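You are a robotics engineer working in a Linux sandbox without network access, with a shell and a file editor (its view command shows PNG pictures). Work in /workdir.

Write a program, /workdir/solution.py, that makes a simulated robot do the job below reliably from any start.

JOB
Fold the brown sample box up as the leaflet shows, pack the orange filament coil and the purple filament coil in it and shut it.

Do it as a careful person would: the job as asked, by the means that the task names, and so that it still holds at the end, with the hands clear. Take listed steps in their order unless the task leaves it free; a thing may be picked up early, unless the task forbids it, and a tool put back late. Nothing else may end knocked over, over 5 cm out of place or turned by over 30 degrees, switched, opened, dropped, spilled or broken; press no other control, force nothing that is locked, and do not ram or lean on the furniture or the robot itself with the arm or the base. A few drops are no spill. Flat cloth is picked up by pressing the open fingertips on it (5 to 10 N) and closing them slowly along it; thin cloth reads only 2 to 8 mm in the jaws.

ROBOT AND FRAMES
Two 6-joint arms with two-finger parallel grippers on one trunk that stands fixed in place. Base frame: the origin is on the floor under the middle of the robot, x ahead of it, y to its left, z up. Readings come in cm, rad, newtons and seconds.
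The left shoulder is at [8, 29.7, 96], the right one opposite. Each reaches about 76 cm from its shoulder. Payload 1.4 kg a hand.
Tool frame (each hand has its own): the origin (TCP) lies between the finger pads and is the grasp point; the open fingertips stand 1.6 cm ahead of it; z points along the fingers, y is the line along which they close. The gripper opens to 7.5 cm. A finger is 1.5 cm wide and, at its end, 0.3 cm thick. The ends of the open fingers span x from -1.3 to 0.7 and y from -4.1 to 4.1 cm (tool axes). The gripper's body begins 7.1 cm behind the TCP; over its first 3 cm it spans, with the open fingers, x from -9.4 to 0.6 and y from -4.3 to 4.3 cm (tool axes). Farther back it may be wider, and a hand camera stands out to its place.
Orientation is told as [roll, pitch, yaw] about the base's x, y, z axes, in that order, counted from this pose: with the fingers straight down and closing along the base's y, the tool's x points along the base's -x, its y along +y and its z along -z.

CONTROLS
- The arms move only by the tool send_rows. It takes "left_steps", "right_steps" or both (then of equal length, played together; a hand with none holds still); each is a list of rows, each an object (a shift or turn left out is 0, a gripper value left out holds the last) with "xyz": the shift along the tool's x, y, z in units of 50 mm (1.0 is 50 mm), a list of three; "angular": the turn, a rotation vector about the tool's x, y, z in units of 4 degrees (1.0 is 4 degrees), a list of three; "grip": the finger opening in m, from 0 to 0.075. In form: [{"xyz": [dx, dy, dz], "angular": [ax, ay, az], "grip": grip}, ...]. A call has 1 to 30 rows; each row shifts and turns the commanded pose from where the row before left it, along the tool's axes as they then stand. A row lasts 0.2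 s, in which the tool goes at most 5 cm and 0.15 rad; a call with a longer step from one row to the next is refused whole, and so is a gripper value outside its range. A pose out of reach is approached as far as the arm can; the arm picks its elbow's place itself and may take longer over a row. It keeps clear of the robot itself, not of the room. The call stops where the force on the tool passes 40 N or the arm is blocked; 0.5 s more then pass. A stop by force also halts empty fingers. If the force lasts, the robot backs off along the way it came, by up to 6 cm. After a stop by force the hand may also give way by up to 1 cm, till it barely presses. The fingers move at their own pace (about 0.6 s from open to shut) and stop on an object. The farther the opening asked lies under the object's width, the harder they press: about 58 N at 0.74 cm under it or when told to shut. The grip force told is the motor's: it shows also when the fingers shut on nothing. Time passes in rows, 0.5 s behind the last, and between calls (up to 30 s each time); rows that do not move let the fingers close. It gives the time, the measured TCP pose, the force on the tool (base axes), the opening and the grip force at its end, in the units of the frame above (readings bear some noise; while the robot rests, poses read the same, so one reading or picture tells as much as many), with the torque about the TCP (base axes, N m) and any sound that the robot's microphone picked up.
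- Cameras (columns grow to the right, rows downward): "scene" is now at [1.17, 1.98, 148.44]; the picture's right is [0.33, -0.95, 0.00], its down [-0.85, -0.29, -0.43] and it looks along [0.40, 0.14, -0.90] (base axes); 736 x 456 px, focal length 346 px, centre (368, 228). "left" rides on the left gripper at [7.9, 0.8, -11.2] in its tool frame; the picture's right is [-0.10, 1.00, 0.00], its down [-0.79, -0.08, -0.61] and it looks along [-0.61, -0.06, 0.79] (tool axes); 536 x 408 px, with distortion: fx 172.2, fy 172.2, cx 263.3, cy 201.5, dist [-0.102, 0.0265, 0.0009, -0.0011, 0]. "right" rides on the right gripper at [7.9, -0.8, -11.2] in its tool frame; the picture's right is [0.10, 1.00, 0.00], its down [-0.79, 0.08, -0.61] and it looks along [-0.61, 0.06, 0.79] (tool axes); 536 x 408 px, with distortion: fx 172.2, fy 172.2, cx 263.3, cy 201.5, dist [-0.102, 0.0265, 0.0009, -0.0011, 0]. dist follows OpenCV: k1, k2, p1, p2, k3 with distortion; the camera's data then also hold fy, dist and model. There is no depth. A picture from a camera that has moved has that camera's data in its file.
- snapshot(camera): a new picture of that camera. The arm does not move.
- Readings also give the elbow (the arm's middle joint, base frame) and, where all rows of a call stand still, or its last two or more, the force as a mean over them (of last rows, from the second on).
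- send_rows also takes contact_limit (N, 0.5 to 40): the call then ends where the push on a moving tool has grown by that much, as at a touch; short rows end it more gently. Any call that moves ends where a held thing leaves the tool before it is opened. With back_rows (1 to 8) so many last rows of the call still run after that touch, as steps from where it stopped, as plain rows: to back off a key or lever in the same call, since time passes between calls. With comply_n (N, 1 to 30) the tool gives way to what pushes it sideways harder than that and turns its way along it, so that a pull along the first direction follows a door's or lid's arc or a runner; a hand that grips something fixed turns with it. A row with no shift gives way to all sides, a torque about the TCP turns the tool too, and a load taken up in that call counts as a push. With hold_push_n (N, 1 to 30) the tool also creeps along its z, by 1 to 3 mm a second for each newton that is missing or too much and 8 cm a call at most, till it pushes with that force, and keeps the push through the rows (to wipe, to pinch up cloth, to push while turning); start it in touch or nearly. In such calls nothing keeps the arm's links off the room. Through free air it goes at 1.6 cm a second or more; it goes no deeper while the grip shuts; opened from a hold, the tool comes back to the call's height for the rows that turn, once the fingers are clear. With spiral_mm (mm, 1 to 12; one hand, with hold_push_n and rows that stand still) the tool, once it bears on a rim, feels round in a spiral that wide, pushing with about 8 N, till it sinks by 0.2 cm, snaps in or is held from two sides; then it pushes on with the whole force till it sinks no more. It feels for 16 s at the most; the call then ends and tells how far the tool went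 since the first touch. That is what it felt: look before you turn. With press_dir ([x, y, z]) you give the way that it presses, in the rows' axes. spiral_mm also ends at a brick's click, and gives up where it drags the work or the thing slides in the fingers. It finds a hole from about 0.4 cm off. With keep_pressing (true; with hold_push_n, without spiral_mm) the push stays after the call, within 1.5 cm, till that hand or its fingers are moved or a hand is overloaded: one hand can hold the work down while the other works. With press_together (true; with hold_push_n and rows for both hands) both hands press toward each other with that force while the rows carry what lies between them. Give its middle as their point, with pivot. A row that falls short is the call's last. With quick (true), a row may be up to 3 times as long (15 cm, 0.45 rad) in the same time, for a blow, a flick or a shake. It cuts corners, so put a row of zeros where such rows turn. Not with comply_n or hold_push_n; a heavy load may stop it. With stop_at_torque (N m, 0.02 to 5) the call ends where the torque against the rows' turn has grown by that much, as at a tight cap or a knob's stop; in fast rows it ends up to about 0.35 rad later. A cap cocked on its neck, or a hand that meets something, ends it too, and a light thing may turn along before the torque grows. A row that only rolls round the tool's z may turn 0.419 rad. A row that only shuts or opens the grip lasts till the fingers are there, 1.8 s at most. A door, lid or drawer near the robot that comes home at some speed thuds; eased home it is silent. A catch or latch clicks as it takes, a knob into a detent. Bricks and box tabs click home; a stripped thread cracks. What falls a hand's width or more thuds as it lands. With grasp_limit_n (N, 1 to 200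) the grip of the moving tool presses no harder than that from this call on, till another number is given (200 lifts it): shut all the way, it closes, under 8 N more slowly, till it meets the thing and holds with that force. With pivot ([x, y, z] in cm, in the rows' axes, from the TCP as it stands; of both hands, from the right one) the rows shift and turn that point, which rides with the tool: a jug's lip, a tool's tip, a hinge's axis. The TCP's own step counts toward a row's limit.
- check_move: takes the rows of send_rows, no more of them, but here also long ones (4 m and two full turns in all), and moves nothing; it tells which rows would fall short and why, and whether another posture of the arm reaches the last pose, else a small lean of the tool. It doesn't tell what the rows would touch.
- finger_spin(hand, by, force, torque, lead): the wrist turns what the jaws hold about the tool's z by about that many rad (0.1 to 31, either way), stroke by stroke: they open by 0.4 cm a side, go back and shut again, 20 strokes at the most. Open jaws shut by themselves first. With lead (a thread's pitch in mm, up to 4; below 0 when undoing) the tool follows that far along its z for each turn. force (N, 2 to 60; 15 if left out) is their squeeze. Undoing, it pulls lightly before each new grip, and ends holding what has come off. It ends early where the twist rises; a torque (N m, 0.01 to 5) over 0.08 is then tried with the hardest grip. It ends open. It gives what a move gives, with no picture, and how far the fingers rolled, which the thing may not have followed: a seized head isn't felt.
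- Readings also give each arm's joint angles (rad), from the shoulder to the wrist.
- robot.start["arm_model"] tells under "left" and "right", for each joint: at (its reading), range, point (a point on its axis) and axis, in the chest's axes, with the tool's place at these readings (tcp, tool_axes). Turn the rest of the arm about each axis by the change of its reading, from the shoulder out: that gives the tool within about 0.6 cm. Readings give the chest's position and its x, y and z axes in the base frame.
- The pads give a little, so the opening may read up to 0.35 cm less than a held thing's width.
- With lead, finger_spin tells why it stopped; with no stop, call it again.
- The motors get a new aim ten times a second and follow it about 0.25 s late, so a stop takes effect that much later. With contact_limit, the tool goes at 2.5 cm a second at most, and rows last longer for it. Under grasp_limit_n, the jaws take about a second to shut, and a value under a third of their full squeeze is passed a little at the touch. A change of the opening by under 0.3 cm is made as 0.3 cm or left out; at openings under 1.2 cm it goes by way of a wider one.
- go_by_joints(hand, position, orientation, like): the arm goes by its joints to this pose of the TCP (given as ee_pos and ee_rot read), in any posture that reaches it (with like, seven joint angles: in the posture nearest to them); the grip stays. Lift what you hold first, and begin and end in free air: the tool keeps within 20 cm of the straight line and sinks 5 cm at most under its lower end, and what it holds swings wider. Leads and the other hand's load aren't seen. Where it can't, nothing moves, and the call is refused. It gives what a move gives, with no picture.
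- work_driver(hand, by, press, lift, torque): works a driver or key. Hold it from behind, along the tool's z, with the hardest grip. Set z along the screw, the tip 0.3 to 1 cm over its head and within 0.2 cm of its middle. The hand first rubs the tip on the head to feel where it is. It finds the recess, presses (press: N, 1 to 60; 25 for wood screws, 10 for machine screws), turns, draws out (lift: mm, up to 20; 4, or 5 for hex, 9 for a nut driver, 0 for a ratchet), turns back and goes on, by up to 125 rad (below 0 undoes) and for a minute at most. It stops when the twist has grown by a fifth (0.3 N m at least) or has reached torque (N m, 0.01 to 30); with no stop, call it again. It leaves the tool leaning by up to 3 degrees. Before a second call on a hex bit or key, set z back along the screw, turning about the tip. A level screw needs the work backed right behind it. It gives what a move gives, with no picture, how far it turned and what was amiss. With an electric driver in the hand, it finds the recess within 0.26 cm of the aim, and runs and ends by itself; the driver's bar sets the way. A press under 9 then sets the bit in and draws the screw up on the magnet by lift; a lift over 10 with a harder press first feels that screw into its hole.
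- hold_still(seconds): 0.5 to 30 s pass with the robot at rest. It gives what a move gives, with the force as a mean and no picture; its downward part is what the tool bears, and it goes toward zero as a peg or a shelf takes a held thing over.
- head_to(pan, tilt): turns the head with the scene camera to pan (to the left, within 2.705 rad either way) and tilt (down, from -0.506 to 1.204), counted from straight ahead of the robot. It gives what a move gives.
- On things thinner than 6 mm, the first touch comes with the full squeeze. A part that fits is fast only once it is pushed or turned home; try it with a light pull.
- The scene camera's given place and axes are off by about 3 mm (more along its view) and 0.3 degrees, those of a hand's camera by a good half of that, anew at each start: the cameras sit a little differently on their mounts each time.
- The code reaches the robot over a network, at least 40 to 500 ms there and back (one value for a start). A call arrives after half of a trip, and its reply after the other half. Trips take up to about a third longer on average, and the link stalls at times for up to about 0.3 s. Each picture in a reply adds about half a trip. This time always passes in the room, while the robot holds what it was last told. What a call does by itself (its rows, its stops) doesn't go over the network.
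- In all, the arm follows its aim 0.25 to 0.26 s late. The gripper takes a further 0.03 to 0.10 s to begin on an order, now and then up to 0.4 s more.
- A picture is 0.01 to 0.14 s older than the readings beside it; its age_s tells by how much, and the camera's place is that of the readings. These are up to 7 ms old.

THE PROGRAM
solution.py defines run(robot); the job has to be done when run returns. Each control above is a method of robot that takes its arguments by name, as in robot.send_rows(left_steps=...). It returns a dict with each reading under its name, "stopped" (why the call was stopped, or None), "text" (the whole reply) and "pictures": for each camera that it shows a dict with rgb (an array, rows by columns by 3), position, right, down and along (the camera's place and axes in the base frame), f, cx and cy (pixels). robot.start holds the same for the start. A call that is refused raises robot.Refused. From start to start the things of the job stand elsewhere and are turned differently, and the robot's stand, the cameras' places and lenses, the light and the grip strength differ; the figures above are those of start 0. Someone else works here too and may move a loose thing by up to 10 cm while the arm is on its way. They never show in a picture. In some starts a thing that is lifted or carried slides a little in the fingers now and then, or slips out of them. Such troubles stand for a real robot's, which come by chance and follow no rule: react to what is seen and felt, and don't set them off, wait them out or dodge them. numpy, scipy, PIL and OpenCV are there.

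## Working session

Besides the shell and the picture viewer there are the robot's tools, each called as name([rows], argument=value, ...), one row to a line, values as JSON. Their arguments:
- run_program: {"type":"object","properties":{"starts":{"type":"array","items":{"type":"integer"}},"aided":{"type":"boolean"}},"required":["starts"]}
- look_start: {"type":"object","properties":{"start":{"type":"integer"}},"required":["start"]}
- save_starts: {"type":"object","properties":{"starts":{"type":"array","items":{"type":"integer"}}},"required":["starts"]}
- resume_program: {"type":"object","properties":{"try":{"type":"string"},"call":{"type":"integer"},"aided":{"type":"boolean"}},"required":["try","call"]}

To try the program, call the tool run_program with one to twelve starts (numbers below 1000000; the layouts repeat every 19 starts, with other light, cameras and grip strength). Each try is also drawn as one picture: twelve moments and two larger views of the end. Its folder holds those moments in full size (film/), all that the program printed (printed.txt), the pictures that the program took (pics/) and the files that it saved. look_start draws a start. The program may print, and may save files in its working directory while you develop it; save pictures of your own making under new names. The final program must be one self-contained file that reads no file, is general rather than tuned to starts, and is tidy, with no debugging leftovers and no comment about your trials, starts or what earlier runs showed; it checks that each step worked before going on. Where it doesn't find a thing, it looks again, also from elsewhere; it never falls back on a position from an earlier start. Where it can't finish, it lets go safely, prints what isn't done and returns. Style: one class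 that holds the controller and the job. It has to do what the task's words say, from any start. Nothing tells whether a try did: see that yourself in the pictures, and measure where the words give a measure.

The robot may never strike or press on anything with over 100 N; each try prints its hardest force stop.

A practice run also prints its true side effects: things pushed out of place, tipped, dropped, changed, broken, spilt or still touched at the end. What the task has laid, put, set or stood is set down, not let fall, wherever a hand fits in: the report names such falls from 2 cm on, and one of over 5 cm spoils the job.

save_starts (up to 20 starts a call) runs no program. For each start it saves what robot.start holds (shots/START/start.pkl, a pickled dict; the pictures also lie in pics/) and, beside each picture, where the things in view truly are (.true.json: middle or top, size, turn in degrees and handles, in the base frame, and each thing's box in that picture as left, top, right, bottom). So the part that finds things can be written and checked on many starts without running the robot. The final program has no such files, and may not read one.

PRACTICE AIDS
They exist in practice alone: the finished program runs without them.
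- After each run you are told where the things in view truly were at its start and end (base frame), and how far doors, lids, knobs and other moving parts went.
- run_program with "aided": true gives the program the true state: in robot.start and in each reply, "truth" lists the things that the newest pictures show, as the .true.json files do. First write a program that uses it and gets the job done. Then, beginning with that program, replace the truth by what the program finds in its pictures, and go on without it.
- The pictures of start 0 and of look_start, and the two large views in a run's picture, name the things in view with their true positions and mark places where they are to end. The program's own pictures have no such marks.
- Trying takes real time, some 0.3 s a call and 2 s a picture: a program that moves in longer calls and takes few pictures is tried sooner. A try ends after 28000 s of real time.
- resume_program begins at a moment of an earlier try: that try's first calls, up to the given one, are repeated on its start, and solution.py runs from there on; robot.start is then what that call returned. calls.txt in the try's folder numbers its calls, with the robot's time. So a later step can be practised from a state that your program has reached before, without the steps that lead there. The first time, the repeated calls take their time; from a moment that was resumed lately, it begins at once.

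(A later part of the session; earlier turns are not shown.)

run_program(starts=[31,16,13], aided=true)

```text
start 31: the program ran to its end; ended at 419 s after 172 calls; force stops 0; side effects: none; picture: runs/044_start31/film.png
truly, at the start (base frame, cm): brown sample box middle [36.4, 14.1, 74.2], turned -5.0 degrees; orange filament coil middle [32.3, -21.4, 74.8], turned 78.0 degrees; brown sample box inside top [36.4, 14.3, 74.3], turned -5.0 degrees; purple filament coil middle [61.8, -16.3, 74.8], turned -154.0 degrees; brown sample box left side middle [25.9, 15.0, 74.2], turned to -0.0 degrees (shut 90.0, open 0.0); brown sample box left front ear middle [25.0, 4.3, 74.2], turned to 0.0 degrees (shut 90.0, open 0.0); brown sample box front wall middle [35.5, 3.1, 74.2], turned to 0.0 degrees (shut 90.0, open 0.0); brown sample box left back ear middle [26.8, 25.7, 74.2], turned to -0.0 degrees (shut 90.0, open 0.0); brown sample box back wall middle [37.3, 25.2, 74.2], turned to -0.1 degrees (shut 90.0, open 0.0); brown sample box wall top middle [35.2, -0.1, 74.2], turned to -0.0 degrees (shut 90.0, open 0.0); brown sample box right side middle [46.9, 13.3, 74.2], turned to -0.0 degrees (shut 90.0, open 0.0); brown sample box inner wall middle [35.0, -3.3, 74.2], turned to -0.0 degrees (shut 90.0, open 0.0); brown sample box right front ear middle [46.0, 2.5, 74.2], turned to 0.0 degrees (shut 90.0, open 0.0); brown sample box right back ear middle [47.8, 24.0, 74.2], turned to -0.0 degrees (shut 90.0, open 0.0); brown sample box lid middle [38.2, 35.7, 74.2], turned to 0.0 degrees (shut 90.0, open 0.0); brown sample box left lid wing middle [28.8, 36.8, 74.2], turned to -0.0 degrees (shut 90.0, open 0.0)
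truly, at the end (base frame, cm): brown sample box middle [28.9, 20.4, 74.3], turned 49.0 degrees; orange filament coil middle [32.3, -21.4, 74.8], turned 78.0 degrees; brown sample box inside top [28.8, 20.5, 74.5], turned 49.0 degrees; purple filament coil middle [61.8, -16.3, 74.8], turned -154.0 degrees; brown sample box right back ear middle [25.7, 29.3, 77.3], turned to 80.9 degrees (shut 90.0, open 0.0); brown sample box left back ear middle [18.7, 21.3, 77.9], turned to 80.9 degrees (shut 90.0, open 0.0); brown sample box right side middle [33.9, 26.0, 77.4], turned to 91.4 degrees (shut 90.0, open 0.0); brown sample box back wall middle [20.6, 27.7, 74.3], turned to -1.3 degrees (shut 90.0, open 0.0); brown sample box left side middle [23.2, 13.8, 76.9], turned to 70.0 degrees (shut 90.0, open 0.0); brown sample box front wall middle [37.2, 13.1, 74.5], turned to 2.7 degrees (shut 90.0, open 0.0); brown sample box left front ear middle [31.4, 7.0, 77.0], turned to 5.9 degrees (shut 90.0, open 0.0); brown sample box right front ear middle [42.7, 20.7, 77.5], turned to -38.1 degrees (shut 90.0, open 0.0); brown sample box inner wall middle [39.3, 11.2, 77.9], turned to 53.1 degrees (shut 90.0, open 0.0); brown sample box lid middle [12.6, 34.6, 73.8], turned to -1.3 degrees (shut 90.0, open 0.0); brown sample box wall top middle [39.6, 11.0, 74.9], turned to 45.7 degrees (shut 90.0, open 0.0); brown sample box right lid wing middle [18.6, 42.0, 74.1], turned to 0.7 degrees (shut 90.0, open 0.0)
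truly, parts that move: brown sample box left side turns from 90 (shut) to 0 (open) degrees: -0 at the start, -0 to 161.4 on the way, 70 at the end; brown sample box left front ear turns from 90 (shut) to 0 (open) degrees: 0 at the start, -78.9 to 53.1 on the way, 5.9 at the end; brown sample box front wall turns from 90 (shut) to 0 (open) degrees: 0 at the start, -1.4 to 16.5 on the way, 2.7 at the end; brown sample box left back ear turns from 90 (shut) to 0 (open) degrees: -0 at the start, -78.8 to 144.8 on the way, 80.9 at the end; brown sample box back wall turns from 90 (shut) to 0 (open) degrees: -0.1 at the start, -3.1 to 1.9 on the way, -1.3 at the end; brown sample box wall top turns from 90 (shut) to 0 (open) degrees: -0 at the start, -0.5 to 102.4 on the way, 45.7 at the end; brown sample box right side turns from 90 (shut) to 0 (open) degrees: -0 at the start, -0 to 160.7 on the way, 91.4 at the end; brown sample box inner wall turns from 90 (shut) to 0 (open) degrees: -0 at the start, -0 to 96.9 on the way, 53.1 at the end
EXCEPTION

start 16: the program ran to its end; ended at 452 s after 202 calls; force stops 3, the hardest at 40 N; side effects: none; picture: runs/044_start16/film.png
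truly, at the start (base frame, cm): brown sample box middle [38.9, 18.0, 74.1], turned 15.0 degrees; orange filament coil middle [33.9, -20.4, 74.8], turned -92.0 degrees; brown sample box inside top [38.9, 18.2, 74.3], turned 15.0 degrees; purple filament coil middle [50.0, -16.6, 74.8], turned 62.0 degrees; brown sample box left side middle [28.7, 15.3, 74.1], turned to -0.0 degrees (shut 90.0, open 0.0); brown sample box left front ear middle [31.5, 4.9, 74.1], turned to -0.0 degrees (shut 90.0, open 0.0); brown sample box left back ear middle [26.0, 25.7, 74.1], turned to 0.0 degrees (shut 90.0, open 0.0); brown sample box front wall middle [41.7, 7.3, 74.1], turned to -0.0 degrees (shut 90.0, open 0.0); brown sample box back wall middle [36.1, 28.7, 74.1], turned to -0.0 degrees (shut 90.0, open 0.0); brown sample box wall top middle [42.6, 4.2, 74.1], turned to -0.0 degrees (shut 90.0, open 0.0); brown sample box inner wall middle [43.4, 1.1, 74.1], turned to -0.0 degrees (shut 90.0, open 0.0); brown sample box right side middle [49.1, 20.7, 74.1], turned to -0.0 degrees (shut 90.0, open 0.0); brown sample box right front ear middle [51.9, 10.3, 74.1], turned to -0.0 degrees (shut 90.0, open 0.0); brown sample box right back ear middle [46.4, 31.1, 74.1], turned to 0.0 degrees (shut 90.0, open 0.0); brown sample box left lid wing middle [24.2, 36.9, 74.1], turned to 0.0 degrees (shut 90.0, open 0.0); brown sample box lid middle [33.4, 38.9, 74.1], turned to -0.0 degrees (shut 90.0, open 0.0)
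truly, at the end (base frame, cm): brown sample box middle [-43.6, 27.3, 6.1], turned 107.0 degrees; orange filament coil middle [33.9, -20.4, 74.8], turned -92.0 degrees; brown sample box inside top [-43.4, 27.4, 5.9], turned 107.0 degrees; purple filament coil middle [50.0, -16.6, 74.8], turned 62.0 degrees
truly, parts that move: brown sample box left side turns from 90 (shut) to 0 (open) degrees: -0 at the start, -0 to 161.6 on the way, 85.6 at the end; brown sample box left front ear turns from 90 (shut) to 0 (open) degrees: -0 at the start, -78.8 to 84.1 on the way, 35.5 at the end; brown sample box left back ear turns from 90 (shut) to 0 (open) degrees: 0 at the start, -78.9 to 144.1 on the way, 79.9 at the end; brown sample box front wall turns from 90 (shut) to 0 (open) degrees: -0 at the start, -3.8 to 0.9 on the way, -3.6 at the end; brown sample box back wall turns from 90 (shut) to 0 (open) degrees: -0 at the start, -3.2 to 1.1 on the way, -2.6 at the end; brown sample box wall top turns from 90 (shut) to 0 (open) degrees: -0 at the start, -0.4 to 97.2 on the way, 33.8 at the end; brown sample box inner wall turns from 90 (shut) to 0 (open) degrees: -0 at the start, -0 to 100.4 on the way, 37.2 at the end; brown sample box right side turns from 90 (shut) to 0 (open) degrees: -0 at the start, -0 to 138.5 on the way, 81.3 at the end
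EXCEPTION

start 13: the program ran to its end; ended at 290 s after 132 calls; force stops 1, the hardest at 40 N; side effects: sample box on the floor; picture: runs/044_start13/film.png
truly, at the start (base frame, cm): brown sample box middle [51.3, 15.1, 74.1], turned 33.0 degrees; orange filament coil middle [48.6, -16.8, 74.8], turned -157.0 degrees; brown sample box inside top [51.2, 15.3, 74.3], turned 33.0 degrees; purple filament coil middle [65.6, -14.6, 74.8], turned -63.0 degrees; brown sample box left back ear middle [36.6, 18.4, 74.1], turned to 0.0 degrees (shut 90.0, open 0.0); brown sample box left lid wing middle [31.5, 28.4, 74.1], turned to 0.0 degrees (shut 90.0, open 0.0); brown sample box back wall middle [45.3, 24.4, 74.1], turned to -0.0 degrees (shut 90.0, open 0.0); brown sample box left side middle [42.4, 9.4, 74.1], turned to -0.0 degrees (shut 90.0, open 0.0); brown sample box lid middle [39.6, 33.3, 74.1], turned to -0.0 degrees (shut 90.0, open 0.0); brown sample box lid flap middle [34.1, 41.7, 74.1], turned to 0.0 degrees (shut 90.0, open 0.0); brown sample box right back ear middle [54.3, 29.9, 74.1], turned to 0.0 degrees (shut 90.0, open 0.0); brown sample box right lid wing middle [47.3, 38.7, 74.1], turned to 0.0 degrees (shut 90.0, open 0.0); brown sample box left front ear middle [48.3, 0.4, 74.1], turned to -0.0 degrees (shut 90.0, open 0.0); brown sample box right side middle [60.2, 20.9, 74.1], turned to -0.0 degrees (shut 90.0, open 0.0); brown sample box front wall middle [57.3, 5.8, 74.1], turned to -0.0 degrees (shut 90.0, open 0.0); brown sample box wall top middle [59.1, 3.1, 74.1], turned to -0.0 degrees (shut 90.0, open 0.0)
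truly, at the end (base frame, cm): brown sample box middle [28.4, -42.5, 1.2], turned 3.0 degrees; orange filament coil middle [48.6, -16.8, 74.8], turned -157.0 degrees; brown sample box inside top [28.4, -42.4, 1.3], turned 3.0 degrees; purple filament coil middle [65.6, -14.6, 74.8], turned -63.0 degrees
truly, parts that move: brown sample box left back ear turns from 90 (shut) to 0 (open) degrees: 0 at the start, -77.5 to 0.2 on the way, -39.6 at the end; brown sample box left lid wing turns from 90 (shut) to 0 (open) degrees: 0 at the start, 0 to 0.4 on the way, 0.4 at the end; brown sample box back wall turns from 90 (shut) to 0 (open) degrees: -0 at the start, -0.1 to 0.2 on the way, -0 at the end; brown sample box left side turns from 90 (shut) to 0 (open) degrees: -0 at the start, -0 to 161 on the way, 87.7 at the end; brown sample box lid turns from 90 (shut) to 0 (open) degrees: -0 at the start, -0.2 to 0.1 on the way, -0 at the end; brown sample box lid flap turns from 90 (shut) to 0 (open) degrees: 0 at the start, 0 to 0 on the way, 0 at the end; brown sample box right back ear turns from 90 (shut) to 0 (open) degrees: 0 at the start, 0 to 0.3 on the way, 0.2 at the end; brown sample box right lid wing turns from 90 (shut) to 0 (open) degrees: 0 at the start, 0 to 0.2 on the way, 0.2 at the end
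EXCEPTION
```

```bash
cd /workdir; for s in 31 16 13; do grep -h "Halted:\|Error\|heard" runs/044_start$s/trace.txt | cut -c1-150;  grep -h "in experiment" -A1 runs/044_start$s/trace.txt | tail -1; done
```

```text
<run_path>.Halted: out of reach
    d.hold_floor('left'); d.lift_front()
   TEXT heard: thud, thud
<run_path>.Halted: out of reach
    d.hold_floor('left'); d.lift_front()
   TEXT heard: thud, thud
<run_path>.Halted: out of reach
    for ear in (('ear',1,1),('ear',-1,1),('ear',-1,-1)): d.fold_ear('left',ear,148,9)
```

```bash
cd /workdir && ls && wc -l src/*.py exp.py && cat src/a_head.py
```

```text
__pycache__
an.py
build.sh
c_job_033.py
c_job_034.py
cal.pkl
cal.py
cal2.pkl
cal2.py
cal3.py
exp.py
exp_026.py
exp_029.py
exp_033.py
exp_038.py
exp_039.py
f2.py
f3.py
f4.py
f5.py
feas.py
fr.py
geo.py
kin.py
lag.py
lay.py
ld.py
lib0.py
lib1.py
lk.sh
mont.py
outl.py
pics
runs
shots
solution.py
src
start0
tab.py
tr.py
tr.sh
trk.py
v
vis0.py
  309 src/a_head.py
  312 src/b_ctrl.py
  396 src/c_job.py
  109 src/dev.py
   43 exp.py
 1169 total
"""Fold a flat mailer box, pack two filament coils in it and shut it.

Lengths are in cm. The box frame has its origin on the table under the middle of the box's floor:
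u runs towards the far side wall, v towards the lid, w up. Side -1 is near the robot, side +1 far.
"""
import re
from collections import namedtuple
from contextlib import suppress
from types import SimpleNamespace

import cv2
import numpy as np
from scipy.spatial.transform import Rotation

TABLE = 74.0
CARD = 0.3
TIP = 1.6  # the fingertips stand this far ahead of the TCP
HANDS = ("left", "right")
DOWN = np.diag([-1.0, 1.0, -1.0])
JOINTS = [0, 1, 3, 4, 5, 6]


def unit(vector):
    vector = np.asarray(vector, float)
    return vector / np.maximum(np.linalg.norm(vector, axis=-1, keepdims=True), 1e-9)


def turn(rotvec):
    """The rotation matrix of a rotation vector."""
    return cv2.Rodrigues(np.asarray(rotvec, float))[0]


def rotvec(matrix):
    return Rotation.from_matrix(matrix).as_rotvec()


def about(axis, degrees):
    return turn(unit(axis) * np.radians(degrees))


def yawed(degrees):
    return about([0, 0, 1], degrees)


def polar(radius, degrees):
    return radius * np.array([np.cos(np.radians(degrees)), np.sin(np.radians(degrees))])


def steps(start, end, most):
    """Evenly spaced values after start up to end, at most so far apart."""
    return np.linspace(start, end, int(abs(end - start) / most) + 2)[1:]


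def nearest_rotation(matrix):
    left, _, right = np.linalg.svd(np.asarray(matrix, float))
    return left @ right


def box_panels():
    """name: (parent, a point on the crease, the crease's axis, outline), all on the flat blank."""
    def mirrored(half):
        return half + [(-u, v) for u, v in reversed(half)]

    panels = {
        "floor": (None, (0, 0), (1, 0), mirrored([(7.65, -8.15), (7.65, 8.15)])),
        "front": ("floor", (0, -8.15), (-1, 0), mirrored([(7.65, -13.96), (7.65, -8.15)])),
        "top": ("front", (0, -13.96), (-1, 0), mirrored([(7.35, -14.64), (7.35, -13.96)])),
        "inner": ("top", (0, -14.64), (-1, 0), mirrored([(7.15, -20.25), (7.3, -14.64)])),
        "back": ("floor", (0, 8.15), (1, 0), mirrored([(7.65, 8.15), (7.65, 13.97)])),
        "lid": ("back", (0, 13.97), (1, 0), mirrored([(7.2, 13.97), (7.2, 29.29)])),
        "flap": ("lid", (0, 29.29), (1, 0), mirrored([(6.75, 29.29), (5.6, 34.3)])),
    }
    side = [(7.65, -7.82), (13.45, -7.82), (13.45, 7.82), (7.65, 7.82)]
    ear = [(7.95, 7.82), (13.25, 7.82), (13.25, 12.1), (12.2, 13.72), (7.95, 13.72)]
    wing = [(7.2, 14.55), (8.2, 14.7), (9.3, 15.4), (10.9, 17.4), (12.2, 19.9), (12.2, 26.6), (7.2, 28.6)]
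    for s in (-1, 1):
        panels["side", s] = ("floor", (7.65 * s, 0), (0, -s), [(s * u, v) for u, v in side])
        panels["wing", s] = ("lid", (7.2 * s, 0), (0, -s), [(s * u, v) for u, v in wing])
        for end in (-1, 1):
            panels["ear", s, end] = (("side", s), (0, 7.82 * end), (end, 0), [(s * u, end * v) for u, v in ear])
    return panels


PANELS = box_panels()


def panel_frames(folds):
    """name: (rotation, shift) that carry a point of the flat blank's mid-plane into the box frame."""
    frames = {None: (np.eye(3), np.array([0, 0, CARD / 2]))}
    for name, (parent, point, axis, _) in PANELS.items():
        rotation, shift = frames[parent]
        fold = about([*axis, 0], folds.get(name, 0.0))
        point = np.array([*point, 0.0])
        frames[name] = (rotation @ fold, shift + rotation @ (point - fold @ point))
    return frames


def panel_sides(name):
    """The start, end and outward normal of each side of a panel's outline."""
    corners = np.array(PANELS[name][3], float)
    ends = np.roll(corners, -1, 0)
    normals = unit((ends - corners)[:, ::-1])  * [1, -1]
    normals *= np.sign(((corners - corners.mean(0)) * normals).sum(1))[:, None]
    return corners, ends, normals


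def edge_samples(spacing):
    """Points along cut edges and creases: panel, point, direction, outward normal, is a crease."""
    def on_crease(name, point):
        _, origin, axis, outline = PANELS[name]
        off = np.subtract(outline + [point], origin)
        across, along = off @ [axis[1], -axis[0]], off @ axis
        hinged = along[:-1][np.abs(across[:-1]) < 0.01]
        return name != "floor" and abs(across[-1]) < 0.01 and hinged.min() < along[-1] < hinged.max()

    found = []
    for index, name in enumerate(PANELS):
        children = [child for child in PANELS if PANELS[child][0] == name]
        for start, end, normal in zip(*panel_sides(name)):
            length = np.linalg.norm(end - start)
            count = int(length / spacing)
            for part in (np.arange(count) + 0.5) / max(count, 1):
                point = start + part * (end - start)
                if not any(on_crease(child, point) for child in children):
                    found.append((index, [*point, 0], [*unit(end - start), 0], [*normal, 0], on_crease(name, point)))
    return [np.array(column) for column in zip(*found)]


SIDES = {name: panel_sides(name) for name in PANELS}
SAMPLES = edge_samples(0.9)
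NAMES = list(PANELS)
CARRIED = np.eye(len(NAMES), dtype=bool)  # [panel, crease]: folding that crease moves that panel
for _index, _name in enumerate(NAMES[1:], 1):
    CARRIED[_index] |= CARRIED[NAMES.index(PANELS[_name][0])]

# The estimate: the box's x, y and yaw, the folds (degrees), and for each arm its errors
# (six joint zeros in rad, the base's shift, the camera's shift on its mount), then the head camera's shift and turn.
BOX = slice(0, 3)
FOLDS = slice(3, 3 + len(NAMES))
ERRORS = {"left": slice(FOLDS.stop, FOLDS.stop + 12), "right": slice(FOLDS.stop + 12, FOLDS.stop + 24)}
HEAD = slice(FOLDS.stop + 24, FOLDS.stop + 30)
SIZE = HEAD.stop
JOINT_FRICTION = np.array([0.006, 0.020, 0.016, 0.032, 0.016, 0.019])  # rad that a joint trails its command
JOINT_STIFFNESS = np.array([8000, 8000, 8000, 760, 760, 760])  # N cm per rad
MOST_LEAD = 13  # a command farther than this from the tool counts as a blocked arm
Waypoint = namedtuple("Waypoint", "position rotation grip push aside step")
Row = namedtuple("Row", "joints grip push aside miss")

# Where the left hand works on the panels that it raises from the table: a point on the crease, the bearing
# away from it, the panel's width, the tool's yaw, and how far the tool may roll there.
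Crease = namedtuple("Crease", "place bearing width yaw roll")
CREASES = {"flap": Crease((0, 29.29), 90, 5.0, 0, 60), "inner": Crease((-2, -14.55), -90, 5.7, 0, 45),
           **{("side", s): Crease((7.65 * s, 3), 90 - 90 * s, 5.8, -90, 55) for s in (-1, 1)},
           **{("wing", s): Crease((7.2 * s, 23), 90 - 90 * s, 5.0, -90, 60) for s in (-1, 1)}}


def camera_of(picture):
    axes = nearest_rotation(np.array([picture["right"], picture["down"], picture["along"]]).T)
    return SimpleNamespace(position=np.array(picture["position"], float), axes=axes, f=picture["f"],
                           centre=np.array([picture["cx"], picture["cy"]]), rgb=picture["rgb"],
                           dist=np.array(picture.get("dist", np.zeros(5)), float))


def project(camera, points):
    local = (points - camera.position) @ camera.axes
    depth = np.maximum(local[..., 2], 1e-3)
    x, y = local[..., 0] / depth, local[..., 1] / depth
    r2 = np.minimum(x * x + y * y, 20)
    k1, k2, p1, p2, k3 = camera.dist
    gain = 1 + r2 * (k1 + r2 * (k2 + r2 * k3))
    return camera.centre + camera.f * np.stack([x * gain + 2 * p1 * x * y + p2 * (r2 + 2 * x * x),
                                                y * gain + 2 * p2 * x * y + p1 * (r2 + 2 * y * y)], -1)


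def colour_features(rgb):
    """Brightness, redness and greenness on a log scale, so that the light's strength drops out."""
    log = np.log(cv2.GaussianBlur(rgb.astype(np.float32), (0, 0), 0.6) + 12)
    red, green, blue = cv2.split(log)
    return cv2.merge([(red + green + blue) / 3, 2 * (red - blue), 3 * green - 1.5 * (red + blue)])


def placed_panels(state):
    """Rotation and shift of every panel in the base frame."""
    frames = panel_frames(dict(zip(NAMES, state[FOLDS])))
    yaw = yawed(state[2])
    return (np.array([yaw @ frames[name][0] for name in NAMES]),
            np.array([yaw @ frames[name][1] + [state[0], state[1], TABLE] for name in NAMES]))


def edge_profiles(camera, features, state, reach, panels=None):
    """For each edge sample in view: how much the picture looks like that edge, reach pixels to either side."""
    rotations, shifts = placed_panels(state)
    chosen = slice(None) if panels is None else panels[SAMPLES[0]]
    panel, point, along, outward, crease = (column[chosen] for column in SAMPLES)
    point, along, outward = (np.einsum("nij,nj->ni", rotations[panel], v) for v in (point, along, outward))
    point += shifts[panel]
    view = unit(camera.position - point)
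    distance = np.linalg.norm(camera.position - point, axis=1)
    seen = view @ camera.axes[:, 2] < -0.3
    for index, name in enumerate(NAMES):
        start, eye = (point - shifts[index]) @ rotations[index], (camera.position - shifts[index]) @ rotations[index]
        part = start[:, 2] / (start[:, 2] - eye[2] + 1e-9)
        hit = start[:, :2] + part[:, None] * (eye[:2] - start[:, :2])
        corners, _, normals = SIDES[name]
        inside = ((hit[:, None] - corners) * normals).sum(2).max(1) < 0.3
        seen &= ~(inside & (np.abs(start[:, 2]) > 0.2) & (part > 0) & (part < 1) & (panel != index))
    face = rotations[panel][:, :, 2]
    rim = point + face * np.sign((face * view).sum(1))[:, None] * CARD / 2
    point = np.where((((outward * view).sum(1) > 0) & ~crease)[:, None], point, rim)
    pixel = project(camera, point)
    seen &= (pixel > 5).all(1) & (pixel < np.array(features.shape[1::-1]) - 5).all(1)
    if seen.sum() < 3:
        return None
    panel, point, along, outward, crease, rim, pixel, distance = (
        v[seen] for v in (panel, point, along, outward, crease, rim, pixel, distance))
    tangent = unit(project(camera, point + 0.1 * along) - pixel)
    normal = tangent[:, ::-1] * [1, -1]
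    normal *= np.sign(((project(camera, point + 0.1 * outward) - pixel) * normal).sum(1) + 1e-9)[:, None]
    thickness = np.abs(((project(camera, rim) - pixel) * normal).sum(1))
    scale = np.clip(0.13 * camera.f / distance, 0.75, 2.0)
    offsets = np.arange(-reach, reach + 0.01, 0.5)
    smear = (np.linspace(-2.4, 2.4, 5) * scale[:, None])[:, None, :, None] * tangent[:, None, None]

    def colours(aside):
        grid = pixel[:, None, None] + (offsets + aside[:, None])[:, :, None, None] * normal[:, None, None] + smear
        taken = cv2.remap(features, grid.reshape(len(pixel), -1, 2).astype(np.float32), None, cv2.INTER_LINEAR,
                          borderMode=cv2.BORDER_REPLICATE)
        return taken.reshape(len(pixel), len(offsets), 5, 3).mean(2)

    inner, middle, outer = (colours(k * (thickness + 1.5 * scale)) for k in (-1, 0, 1))
    before, after = colours(-3 * scale)[..., 0], colours(3 * scale)[..., 0]
    cut = np.linalg.norm(inner - outer, axis=2) + 2 * np.maximum(np.minimum(inner, outer) - middle, 0)[..., 0]
    groove = 2.5 * np.maximum((before + after) / 2 - middle[..., 0] - np.abs(before - after) / 4, 0)
    flat = crease & (np.abs(state[FOLDS])[panel] < 20)
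    response = np.sqrt(np.where(flat[:, None], groove, cut)) * ((inner[..., 1] > 0.25) & (outer[..., 1] > 0.15))
    slope = np.stack([((project(camera, point + 0.01 * e) - pixel) * normal).sum(1) / 0.01 for e in np.eye(3)], 1)
    hinges = [(shifts[i] + rotations[i] @ [*PANELS[name][1], 0], rotations[i] @ [*PANELS[name][2], 0])
              for i, name in enumerate(NAMES)]
    by_state = np.zeros((len(pixel), FOLDS.stop))
    by_state[:, :2] = slope[:, :2]
    by_state[:, 2] = np.radians(np.cross(point - [state[0], state[1], 0], slope)[:, 2])
    for index, (origin, axis) in enumerate(hinges[1:], 1):
        by_state[:, FOLDS.start + index] = np.radians(np.cross(point - origin, slope) @ axis) * CARRIED[panel, index]
    by_camera = -np.hstack([slope, np.cross(point - camera.position, slope)])
    return SimpleNamespace(panel=panel, pixel=pixel, normal=normal, offsets=offsets, response=response,
                           by_state=by_state, by_camera=by_camera)


def arm_of(start, hand):
    model, chest = start["arm_model"][hand], np.array(start["chest position"])
    return SimpleNamespace(at=np.array(model["at"])[JOINTS], limits=np.array(model["range"])[JOINTS],
                           points=np.array(model["point"])[JOINTS] + chest, axes=unit(np.array(model["axis"])[JOINTS]),
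                           tcp=np.array(model["tcp"]) + chest, tool=nearest_rotation(np.array(model["tool_axes"]).T))


def forward(arm, joints):
    """The TCP, the tool's axes, and a point on and the direction of each joint's axis."""
    rotation, shift, points, axes = np.eye(3), np.zeros(3), [], []
    for point, axis, angle in zip(arm.points, arm.axes, joints - arm.at):
        points.append(rotation @ point + shift)
        axes.append(rotation @ axis)
        rotation = rotation @ turn(axis * angle)
        shift = points[-1] - rotation @ point
    return rotation @ arm.tcp + shift, rotation @ arm.tool, np.array(points), np.array(axes)


def jacobian(point, points, axes):
    arms = point - points
    return np.vstack([(axes[:, [1, 2, 0]] * arms[:, [2, 0, 1]] - axes[:, [2, 0, 1]] * arms[:, [1, 2, 0]]).T, axes.T])


def inverse(arm, position, rotation, joints, low, high):
    """Joint angles between low and high for a pose, and by how much (cm) they miss it."""
    weights = np.array([1, 1, 1, 12, 12, 12])
    for _ in range(40):
        tcp, tool, points, axes = forward(arm, joints)
        error = np.r_[position - tcp, cv2.Rodrigues(rotation @ tool.T)[0][:, 0]] * weights
        if error @ error < 1e-4:
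            break
        slope = jacobian(tcp, points, axes) * weights[:, None]
        step = np.linalg.solve(slope.T @ slope + 0.5 * np.eye(6), slope.T @ error)
        stuck = ((joints <= low) & (step < 0)) | ((joints >= high) & (step > 0))
        if stuck.any():
            slope[:, stuck] = 0
            step = np.linalg.solve(slope.T @ slope + 0.5 * np.eye(6), slope.T @ error)
        if np.abs(step).max() < 2e-4:
            break
        joints = np.clip(joints + step * min(1, 0.4 / np.abs(step).max()), low, high)
    return joints, np.linalg.norm(error)


def sag(arm, joints):
    """How far the hand's weight bends the wrist joints beyond their readings."""
    _, tool, points, axes = forward(arm, joints)
    moment = np.cross(points[5] - points, [0, 0, -1.0]) + np.cross(2.2 * tool[:, 2], [0, 0, -1.0])
    return (moment * axes).sum(1) * [0, 0, 0, 0.0025, 0.0025, 0]


def lean(yaw, towards=0.0, tilt=0.0):
    """The upright tool turned by yaw (0: its camera on the -u side), its fingers then tilted towards a bearing."""
    return yawed(towards) @ about([0, -1, 0], tilt) @ yawed(yaw - towards) @ DOWN


class Halted(Exception):
    """A move ended before its last row."""


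class Stuck(Exception):
    """The job cannot go on."""
```

```bash
cd /workdir && cat src/b_ctrl.py
```

```text
class BoxPacker:
    def __init__(self, robot):
        self.robot = robot
        self.now = robot.start
        self.arms = {hand: arm_of(robot.start, hand) for hand in HANDS}
        self.state = np.zeros(SIZE)
        spread = np.zeros(SIZE)
        for hand in HANDS:
            spread[ERRORS[hand]] = [0.025, 0.025, 0.025, 0.05, 0.05, 0.05, 0.5, 0.5, 0.3, 0.12, 0.12, 0.12]
        spread[HEAD] = [0.25, 0.25, 0.35, 0.004, 0.004, 0.004]
        self.cov = np.diag(spread ** 2)
        self.sent = {hand: self.read_pose(hand) for hand in HANDS}
        self.aim = {hand: self.joints(hand) for hand in HANDS}
        self.lead = {hand: np.zeros(6) for hand in HANDS}
        self.grip = {hand: 7.5 for hand in HANDS}
        self.push = {hand: np.zeros(3) for hand in HANDS}
        self.bias = {hand: np.zeros(6) for hand in HANDS}
        self.unsure = {hand: True for hand in HANDS}

    # ---- arms ----

    def joints(self, hand):
        return np.array(self.now[hand + "_joint angles"])[JOINTS]

    def read_pose(self, hand):
        return (np.array(self.now[hand + "_ee_pos"], float),
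                Rotation.from_euler("xyz", self.now[hand + "_ee_rot"]).as_matrix() @ DOWN)

    def true_chain(self, hand, joints, state=None):
        """forward() for these readings, with the arm's estimated errors."""
        errors = (self.state if state is None else state)[ERRORS[hand]]
        tcp, tool, points, axes = forward(self.arms[hand], joints + errors[:6] + sag(self.arms[hand], joints))
        return tcp + errors[6:9], tool, points + errors[6:9], axes

    def pose(self, hand):
        return self.true_chain(hand, self.joints(hand))[:2]

    def aimed(self, hand):
        return self.true_chain(hand, self.aim[hand])[:2]

    def solve(self, hand, position, rotation, joints=None):
        """The readings at which the tool truly has this pose, and by how much it is missed."""
        arm, errors = self.arms[hand], self.state[ERRORS[hand]]
        joints = self.aim[hand] if joints is None else joints
        offset = errors[:6] + sag(arm, joints)
        low, high = arm.limits[:, 0] + 0.05, arm.limits[:, 1] - 0.05
        low[2] = 0.42
        joints, miss = inverse(arm, position - errors[6:9], rotation, joints + offset, low + offset, high + offset)
        return joints - offset, miss

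    def plan(self, hand, waypoints, usual):
        """The rows along straight lines through the waypoints."""
        (position, rotation), joints = self.aimed(hand), self.aim[hand]
        grip, push, rows = self.grip[hand], self.push[hand], []
        for goal in waypoints:
            twist = rotvec(goal.rotation @ rotation.T)
            goal_grip = grip if goal.grip is None else goal.grip
            step = goal.step or usual
            count = int(max(1, np.ceil(max(np.linalg.norm(goal.position - position) / step,
                                           np.linalg.norm(twist) / min(0.11, 0.07 * step),
                                           np.linalg.norm(goal.push - push) / 4, abs(goal_grip - grip) / 2.0))))
            count = 1 if step > 50 else count
            for part in np.arange(1, count + 1) / count:
                joints, miss = self.solve(hand, position + part * (goal.position - position),
                                          turn(part * twist) @ rotation, joints)
                rows.append(Row(joints, grip + part * (goal_grip - grip), push + part * (goal.push - push), goal.aside, miss))
            position, rotation, grip, push = goal.position, goal.rotation, goal_grip, goal.push
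        return rows

    def command(self, hand, row):
        """The pose to command for a row: the soft joints are led by their friction and by the wanted push."""
        arm = self.arms[hand]
        tcp, tool, points, axes = forward(arm, row.joints)
        slope = jacobian(tcp + tool @ [0, row.aside, TIP], points, axes)[:3]
        bias = row.push @ slope / JOINT_STIFFNESS
        bias *= MOST_LEAD / max(np.linalg.norm(slope @ bias), MOST_LEAD)
        self.lead[hand] = np.clip(self.lead[hand] + (row.joints + bias - self.aim[hand] - self.bias[hand]) / 0.008, -1, 1)
        self.aim[hand], self.bias[hand], self.grip[hand], self.push[hand] = row.joints, bias, row.grip, row.push
        joints = np.clip(row.joints + bias + self.lead[hand] * JOINT_FRICTION, *(arm.limits + [0.01, -0.01]).T)
        return forward(arm, joints)[:2]

    def subdivided(self, targets):
        """The commanded poses and grips, with more put between those that are too far apart for one row."""
        poses, dense = dict(self.sent), []
        for target in targets:
            moves = {hand: (position - poses[hand][0], rotvec(poses[hand][1].T @ rotation))
                     for hand, (position, rotation, _) in target.items()}
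            count = int(max(max(np.linalg.norm(shift) / 4.9, np.linalg.norm(twist) / 0.147)
                            for shift, twist in moves.values())) + 1
            dense += [{hand: (poses[hand][0] + part * shift, poses[hand][1] @ turn(part * twist), target[hand][2])
                       for hand, (shift, twist) in moves.items()} for part in np.arange(1, count + 1) / count]
            poses.update(dense[-1])
        return dense

    def send(self, targets, **options):
        """One call of send_rows."""
        rows = {hand + "_steps": [] for hand in targets[0]}
        for target in targets:
            for hand, (position, rotation, grip) in target.items():
                before, axes = self.sent[hand]
                rows[hand + "_steps"].append({"xyz": ((position - before) @ axes / 5).tolist(),
                                              "angular": (np.degrees(rotvec(axes.T @ rotation)) / 4).tolist(),
                                              "grip": float(np.clip(grip / 100, 0, 0.075))})
                self.sent[hand] = (position, rotation)
        self.now = self.robot.send_rows(**rows, **options)

    def play(self, plans, sliding=False, **options):
        """Send the planned rows; with sliding, card is meant to slide in the jaws, and that halts nothing."""
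        targets = [{hand: (*self.command(hand, rows[min(index, len(rows) - 1)]), self.grip[hand])
                    for hand, rows in plans.items()} for index in range(max(map(len, plans.values())))]
        while targets:
            targets = self.subdivided(targets)
            batch, targets = targets[:30], targets[30:]
            meant = {hand: (*self.sent[hand], self.grip[hand]) for hand in HANDS}
            self.send(batch, **options)
            stopped, short = self.now["stopped"], re.search(r"as far as the arm can: rows? (\d+)", self.now["text"])
            if stopped:
                self.sent = {hand: self.read_pose(hand) for hand in HANDS}
                self.unsure = {hand: True for hand in HANDS}
            elif short:
                self.sent.update({hand: batch[int(short[1]) - 1][hand][:2] for hand in plans})
                self.unsure.update({hand: True for hand in plans})
            if stopped and sliding and "left the tool" in stopped:
                row = int(re.search(r"stopped in row (\d+)", self.now["text"])[1])
                pressing = {hand: meant[hand] for hand in HANDS if self.push[hand].any()}
                targets = [{**pressing, **target} for target in batch[min(row, len(batch) - 1):] + targets]
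            elif stopped or short:
                for hand in HANDS if stopped else plans:
                    self.aim[hand] = self.joints(hand)
                    self.lead[hand], self.bias[hand], self.push[hand] = np.zeros(6), np.zeros(6), np.zeros(3)
                    self.grip[hand] = min(self.now[hand + "_finger_gap"], 7.5) if hand in plans else self.grip[hand]
                raise Halted(stopped or "out of reach")

    def anchor(self, hand):
        """In free air: command the present pose anew, so that the commanded pose is known again."""
        position, rotation = self.read_pose(hand)
        self.now = self.robot.go_by_joints(hand=hand, position=position.tolist(), orientation=self.now[hand + "_ee_rot"],
                                           like=self.now[hand + "_joint angles"])
        self.sent[hand], self.aim[hand], self.unsure[hand] = (position, rotation), self.joints(hand), False
        self.lead[hand], self.bias[hand], self.push[hand] = np.zeros(6), np.zeros(6), np.zeros(3)

    def move(self, step=2.5, left=None, right=None, **options):
        self.play({hand: self.plan(hand, points, step) for hand, points in zip(HANDS, (left, right)) if points}, **options)

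    def swing(self, **goals):
        """Go through free air by the joints."""
        plans, ends = {}, {}
        for hand, goal in goals.items():
            if self.unsure[hand]:
                self.anchor(hand)
            ends[hand] = self.solve(hand, goal.position, goal.rotation)
        count = int(max(np.abs(joints - self.aim[hand]).max() for hand, (joints, _) in ends.items()) / 0.08) + 2
        for hand, (joints, miss) in ends.items():
            grip = self.grip[hand] if goals[hand].grip is None else goals[hand].grip
            plans[hand] = [Row(self.aim[hand] + part * (joints - self.aim[hand]), grip, np.zeros(3), 0.0, miss)
                           for part in np.arange(1, count + 1) / count]
        self.play(plans)

    def back_off(self, hand, grip):
        """After a halt: open so wide and go up into free air."""
        for _ in range(3):
            position, rotation = self.aimed(hand)
            rise = np.array([0, 0, max(TABLE + 12 - position[2], 1.5)])
            with suppress(Halted):
                self.move(**{hand: [Waypoint(position + part * rise, rotation, grip, np.zeros(3), 0.0, 1.5)
                                    for part in (0.05, 0.1, 1)]})
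                break
        self.anchor(hand)

    # ---- the box frame ----

    def point(self, u, v, w):
        return yawed(self.state[2]) @ [u, v, w] + [self.state[0], self.state[1], TABLE]

    def local(self, point):
        return (point - self.point(0, 0, 0)) @ yawed(self.state[2])

    def at(self, tip, rotation, grip=None, aside=0.0, push=(0, 0, 0), step=None):
        """The waypoint that puts the fingertips (or a point aside of them along the tool's y) at a place on the box."""
        rotation = yawed(self.state[2]) @ rotation
        return Waypoint(self.point(*tip) - rotation @ [0, aside, TIP], rotation, grip, yawed(self.state[2]) @ push,
                        aside, step)

    @staticmethod
    def above(x, y, height, rotation, grip=None, step=None):
        """The waypoint that puts the fingertips so high over a place on the table."""
        return Waypoint([x, y, TABLE + height] - rotation[:, 2] * TIP, rotation, grip, np.zeros(3), 0.0, step)

    def tip(self, hand, aside=0.0):
        position, rotation = self.pose(hand)
        return self.local(position + rotation @ [0, aside, TIP])

    def fold(self, name):
        return self.state[FOLDS.start + NAMES.index(name)]

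    def expect(self, name, angle, spread):
        index = FOLDS.start + NAMES.index(name)
        self.cov[index, :] = self.cov[:, index] = 0
        self.state[index], self.cov[index, index] = angle, spread ** 2

    def loosen(self, shift, yaw):
        self.cov[BOX, BOX] += np.diag([shift, shift, yaw]) ** 2

    # ---- seeing ----

    def picture(self, name):
        return camera_of(self.robot.snapshot(camera=name)["pictures"][name])

    def corrected(self, name, camera, state):
        """The camera where it truly is by this state, and how its shift and turn depend on the state.

        Six more entries behind the state hold what the arm's errors do not explain in this one picture."""
        slope = np.hstack([np.zeros((6, SIZE)), np.eye(6)])
        position, axes = camera.position, camera.axes
        if name in HANDS:
            read_tcp, read_tool = forward(self.arms[name], self.joints(name))[:2]
            tcp, tool, points, joint_axes = self.true_chain(name, self.joints(name), state)
            position = tcp + tool @ ((position - read_tcp) @ read_tool + state[ERRORS[name]][9:])
            axes = tool @ read_tool.T @ axes
            slope[:, ERRORS[name]] = np.hstack([jacobian(position, points, joint_axes),
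                                                np.vstack([np.hstack([np.eye(3), tool]), np.zeros((3, 6))])])
        else:
            position, axes = position + state[HEAD][:3], turn(state[HEAD][3:]) @ axes
            slope[:, HEAD] = np.eye(6)
        moved = {"position": position + state[SIZE:SIZE + 3], "axes": turn(state[SIZE + 3:]) @ axes}
        return SimpleNamespace(**{**vars(camera), **moved}), slope

    def track(self, name, camera, slack=1):
        """Fit the box's edges to a picture and update the estimate; gives the share of edges that were found."""
        features = colour_features(camera.rgb)
        prior = np.r_[self.state, np.zeros(6)]
        cov = np.diag(np.r_[np.zeros(SIZE), np.repeat([0.12 * slack, 0.006 * slack] if name in HANDS else [0.02, 0.0003], 3) ** 2] + 1e-8)
        cov[:SIZE, :SIZE] += self.cov
        information = np.linalg.inv(cov)
        state = prior.copy()
        spreads = np.sqrt(np.diag(cov)[FOLDS])

        def look(reach, panels=None):
            view, slope = self.corrected(name, camera, state)
            edges = edge_profiles(view, features, state, reach, panels)
            if edges is not None:
                edges.slope = edges.by_camera @ slope
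                edges.slope[:, :FOLDS.stop] += edges.by_state
            return edges

        sure = ~(CARRIED & (spreads > 4)).any(1)
        edges = look(1, sure)
        if edges is not None:
            rigid = cov.copy()
            rigid[FOLDS, :] = rigid[:, FOLDS] = 0
            doubt = np.sqrt(np.percentile(np.einsum("ni,ij,nj->n", edges.slope, rigid, edges.slope), 75))
            if doubt > 2:
                state += self.best_guess(look(min(int(3 * doubt) + 3, 45), sure), rigid)
        for index in np.flatnonzero(spreads > 4):
            sure = ~(CARRIED & (spreads > 4) & (np.arange(len(NAMES)) > index)).any(1)
            angles = state[FOLDS.start + index] + np.arange(-9 * spreads[index], 4.01 * spreads[index], 2.5)
            scores = []
            for angle in angles[angles > -4]:
                state[FOLDS.start + index] = angle
                edges = look(2, CARRIED[:, index] & sure)
                found = 0 if edges is None else (np.minimum(edges.response.max(1), 0.7) - 0.3)[edges.response.any(1)].sum()
                scores.append(found - min(0.15 * ((angle - prior[FOLDS.start + index]) / spreads[index]) ** 2, 1.2))
            state[FOLDS.start + index] = angles[angles > -4][np.argmax(scores)]
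        for reach in (8, 5, 4, 3, 3):
            edges = look(reach)
            if edges is None:
                return 0.0
            response = np.maximum(edges.response - 0.12 - (reach > 5) * np.median(edges.response, 1, keepdims=True), 0)
            step = np.zeros(len(state))
            for width in reach / np.array([2, 2, 3]):
                expected = edges.slope @ step
                peak = (response * np.exp(-(edges.offsets - expected[:, None]) ** 2 / (2 * max(width, 1.5) ** 2))).argmax(1)
                near = response ** 4 * (np.abs(edges.offsets - edges.offsets[peak][:, None]) < 1.6)
                offset = near @ edges.offsets / (near.sum(1) + 1e-12)
                weight = np.minimum(response[np.arange(len(peak)), peak] / 0.2, 1)
                weight = weight / (1 + ((offset - expected) / max(width / 2, 0.7)) ** 2)
                total = edges.slope.T @ (edges.slope * weight[:, None]) / 4 + information
                step = np.linalg.solve(total, edges.slope.T @ (weight * offset) / 4 - information @ (state - prior))
            state += step
        counted = edges.response.any(1)
        self.found = dict(zip(NAMES, np.bincount(edges.panel, weight > 0.4, len(NAMES))))
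        self.fit = (self.corrected(name, camera, state)[0], state, edges, offset, weight)
        share = (weight > 0.4).sum() / (counted.sum() + 20)
        if share > 0.4:
            self.state, self.cov = state[:SIZE], np.linalg.inv(total)[:SIZE, :SIZE]
        return share

    @staticmethod
    def best_guess(edges, cov):
        """The step within a wide uncertainty that lays most edges on something like them."""
        random = np.random.default_rng(0)
        values, vectors = np.linalg.eigh(cov)
        root = vectors * np.sqrt(np.maximum(values, 0))
        _, strengths, directions = np.linalg.svd(edges.slope @ root, full_matrices=False)
        basis = root @ directions[:6].T
        slope = edges.slope @ basis
        strengths = np.maximum(strengths[:basis.shape[1]] / np.sqrt(len(slope)), 1e-3)
        response = np.maximum(np.minimum(edges.response, 0.7) - np.median(edges.response, 1, keepdims=True), 0)
        guesses = random.normal(size=(6000, basis.shape[1])) * 1.3
        for blur, keep in ((4, 150), (3, 60), (2, 20), (1, 5), (0.7, 1)):
            smooth = cv2.GaussianBlur(response, (0, 0), sigmaX=2 * blur, sigmaY=1e-3) * np.sqrt(blur + 1)
            index = np.rint((guesses @ slope.T - edges.offsets[0]) * 2).astype(int).clip(0, len(edges.offsets) - 1)
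            score = smooth[np.arange(len(slope)), index].sum(1) - 0.3 * (guesses ** 2).sum(1)
            best = guesses[np.argsort(-score)[:keep]]
            guesses = np.repeat(best, 3000 // keep, 0)
            guesses = np.vstack([best, guesses + random.normal(size=guesses.shape) * np.minimum(0.5 * blur / strengths, 0.5)])
        return basis @ best[0]

    def see(self, name):
        return self.track(name, self.picture(name))
```

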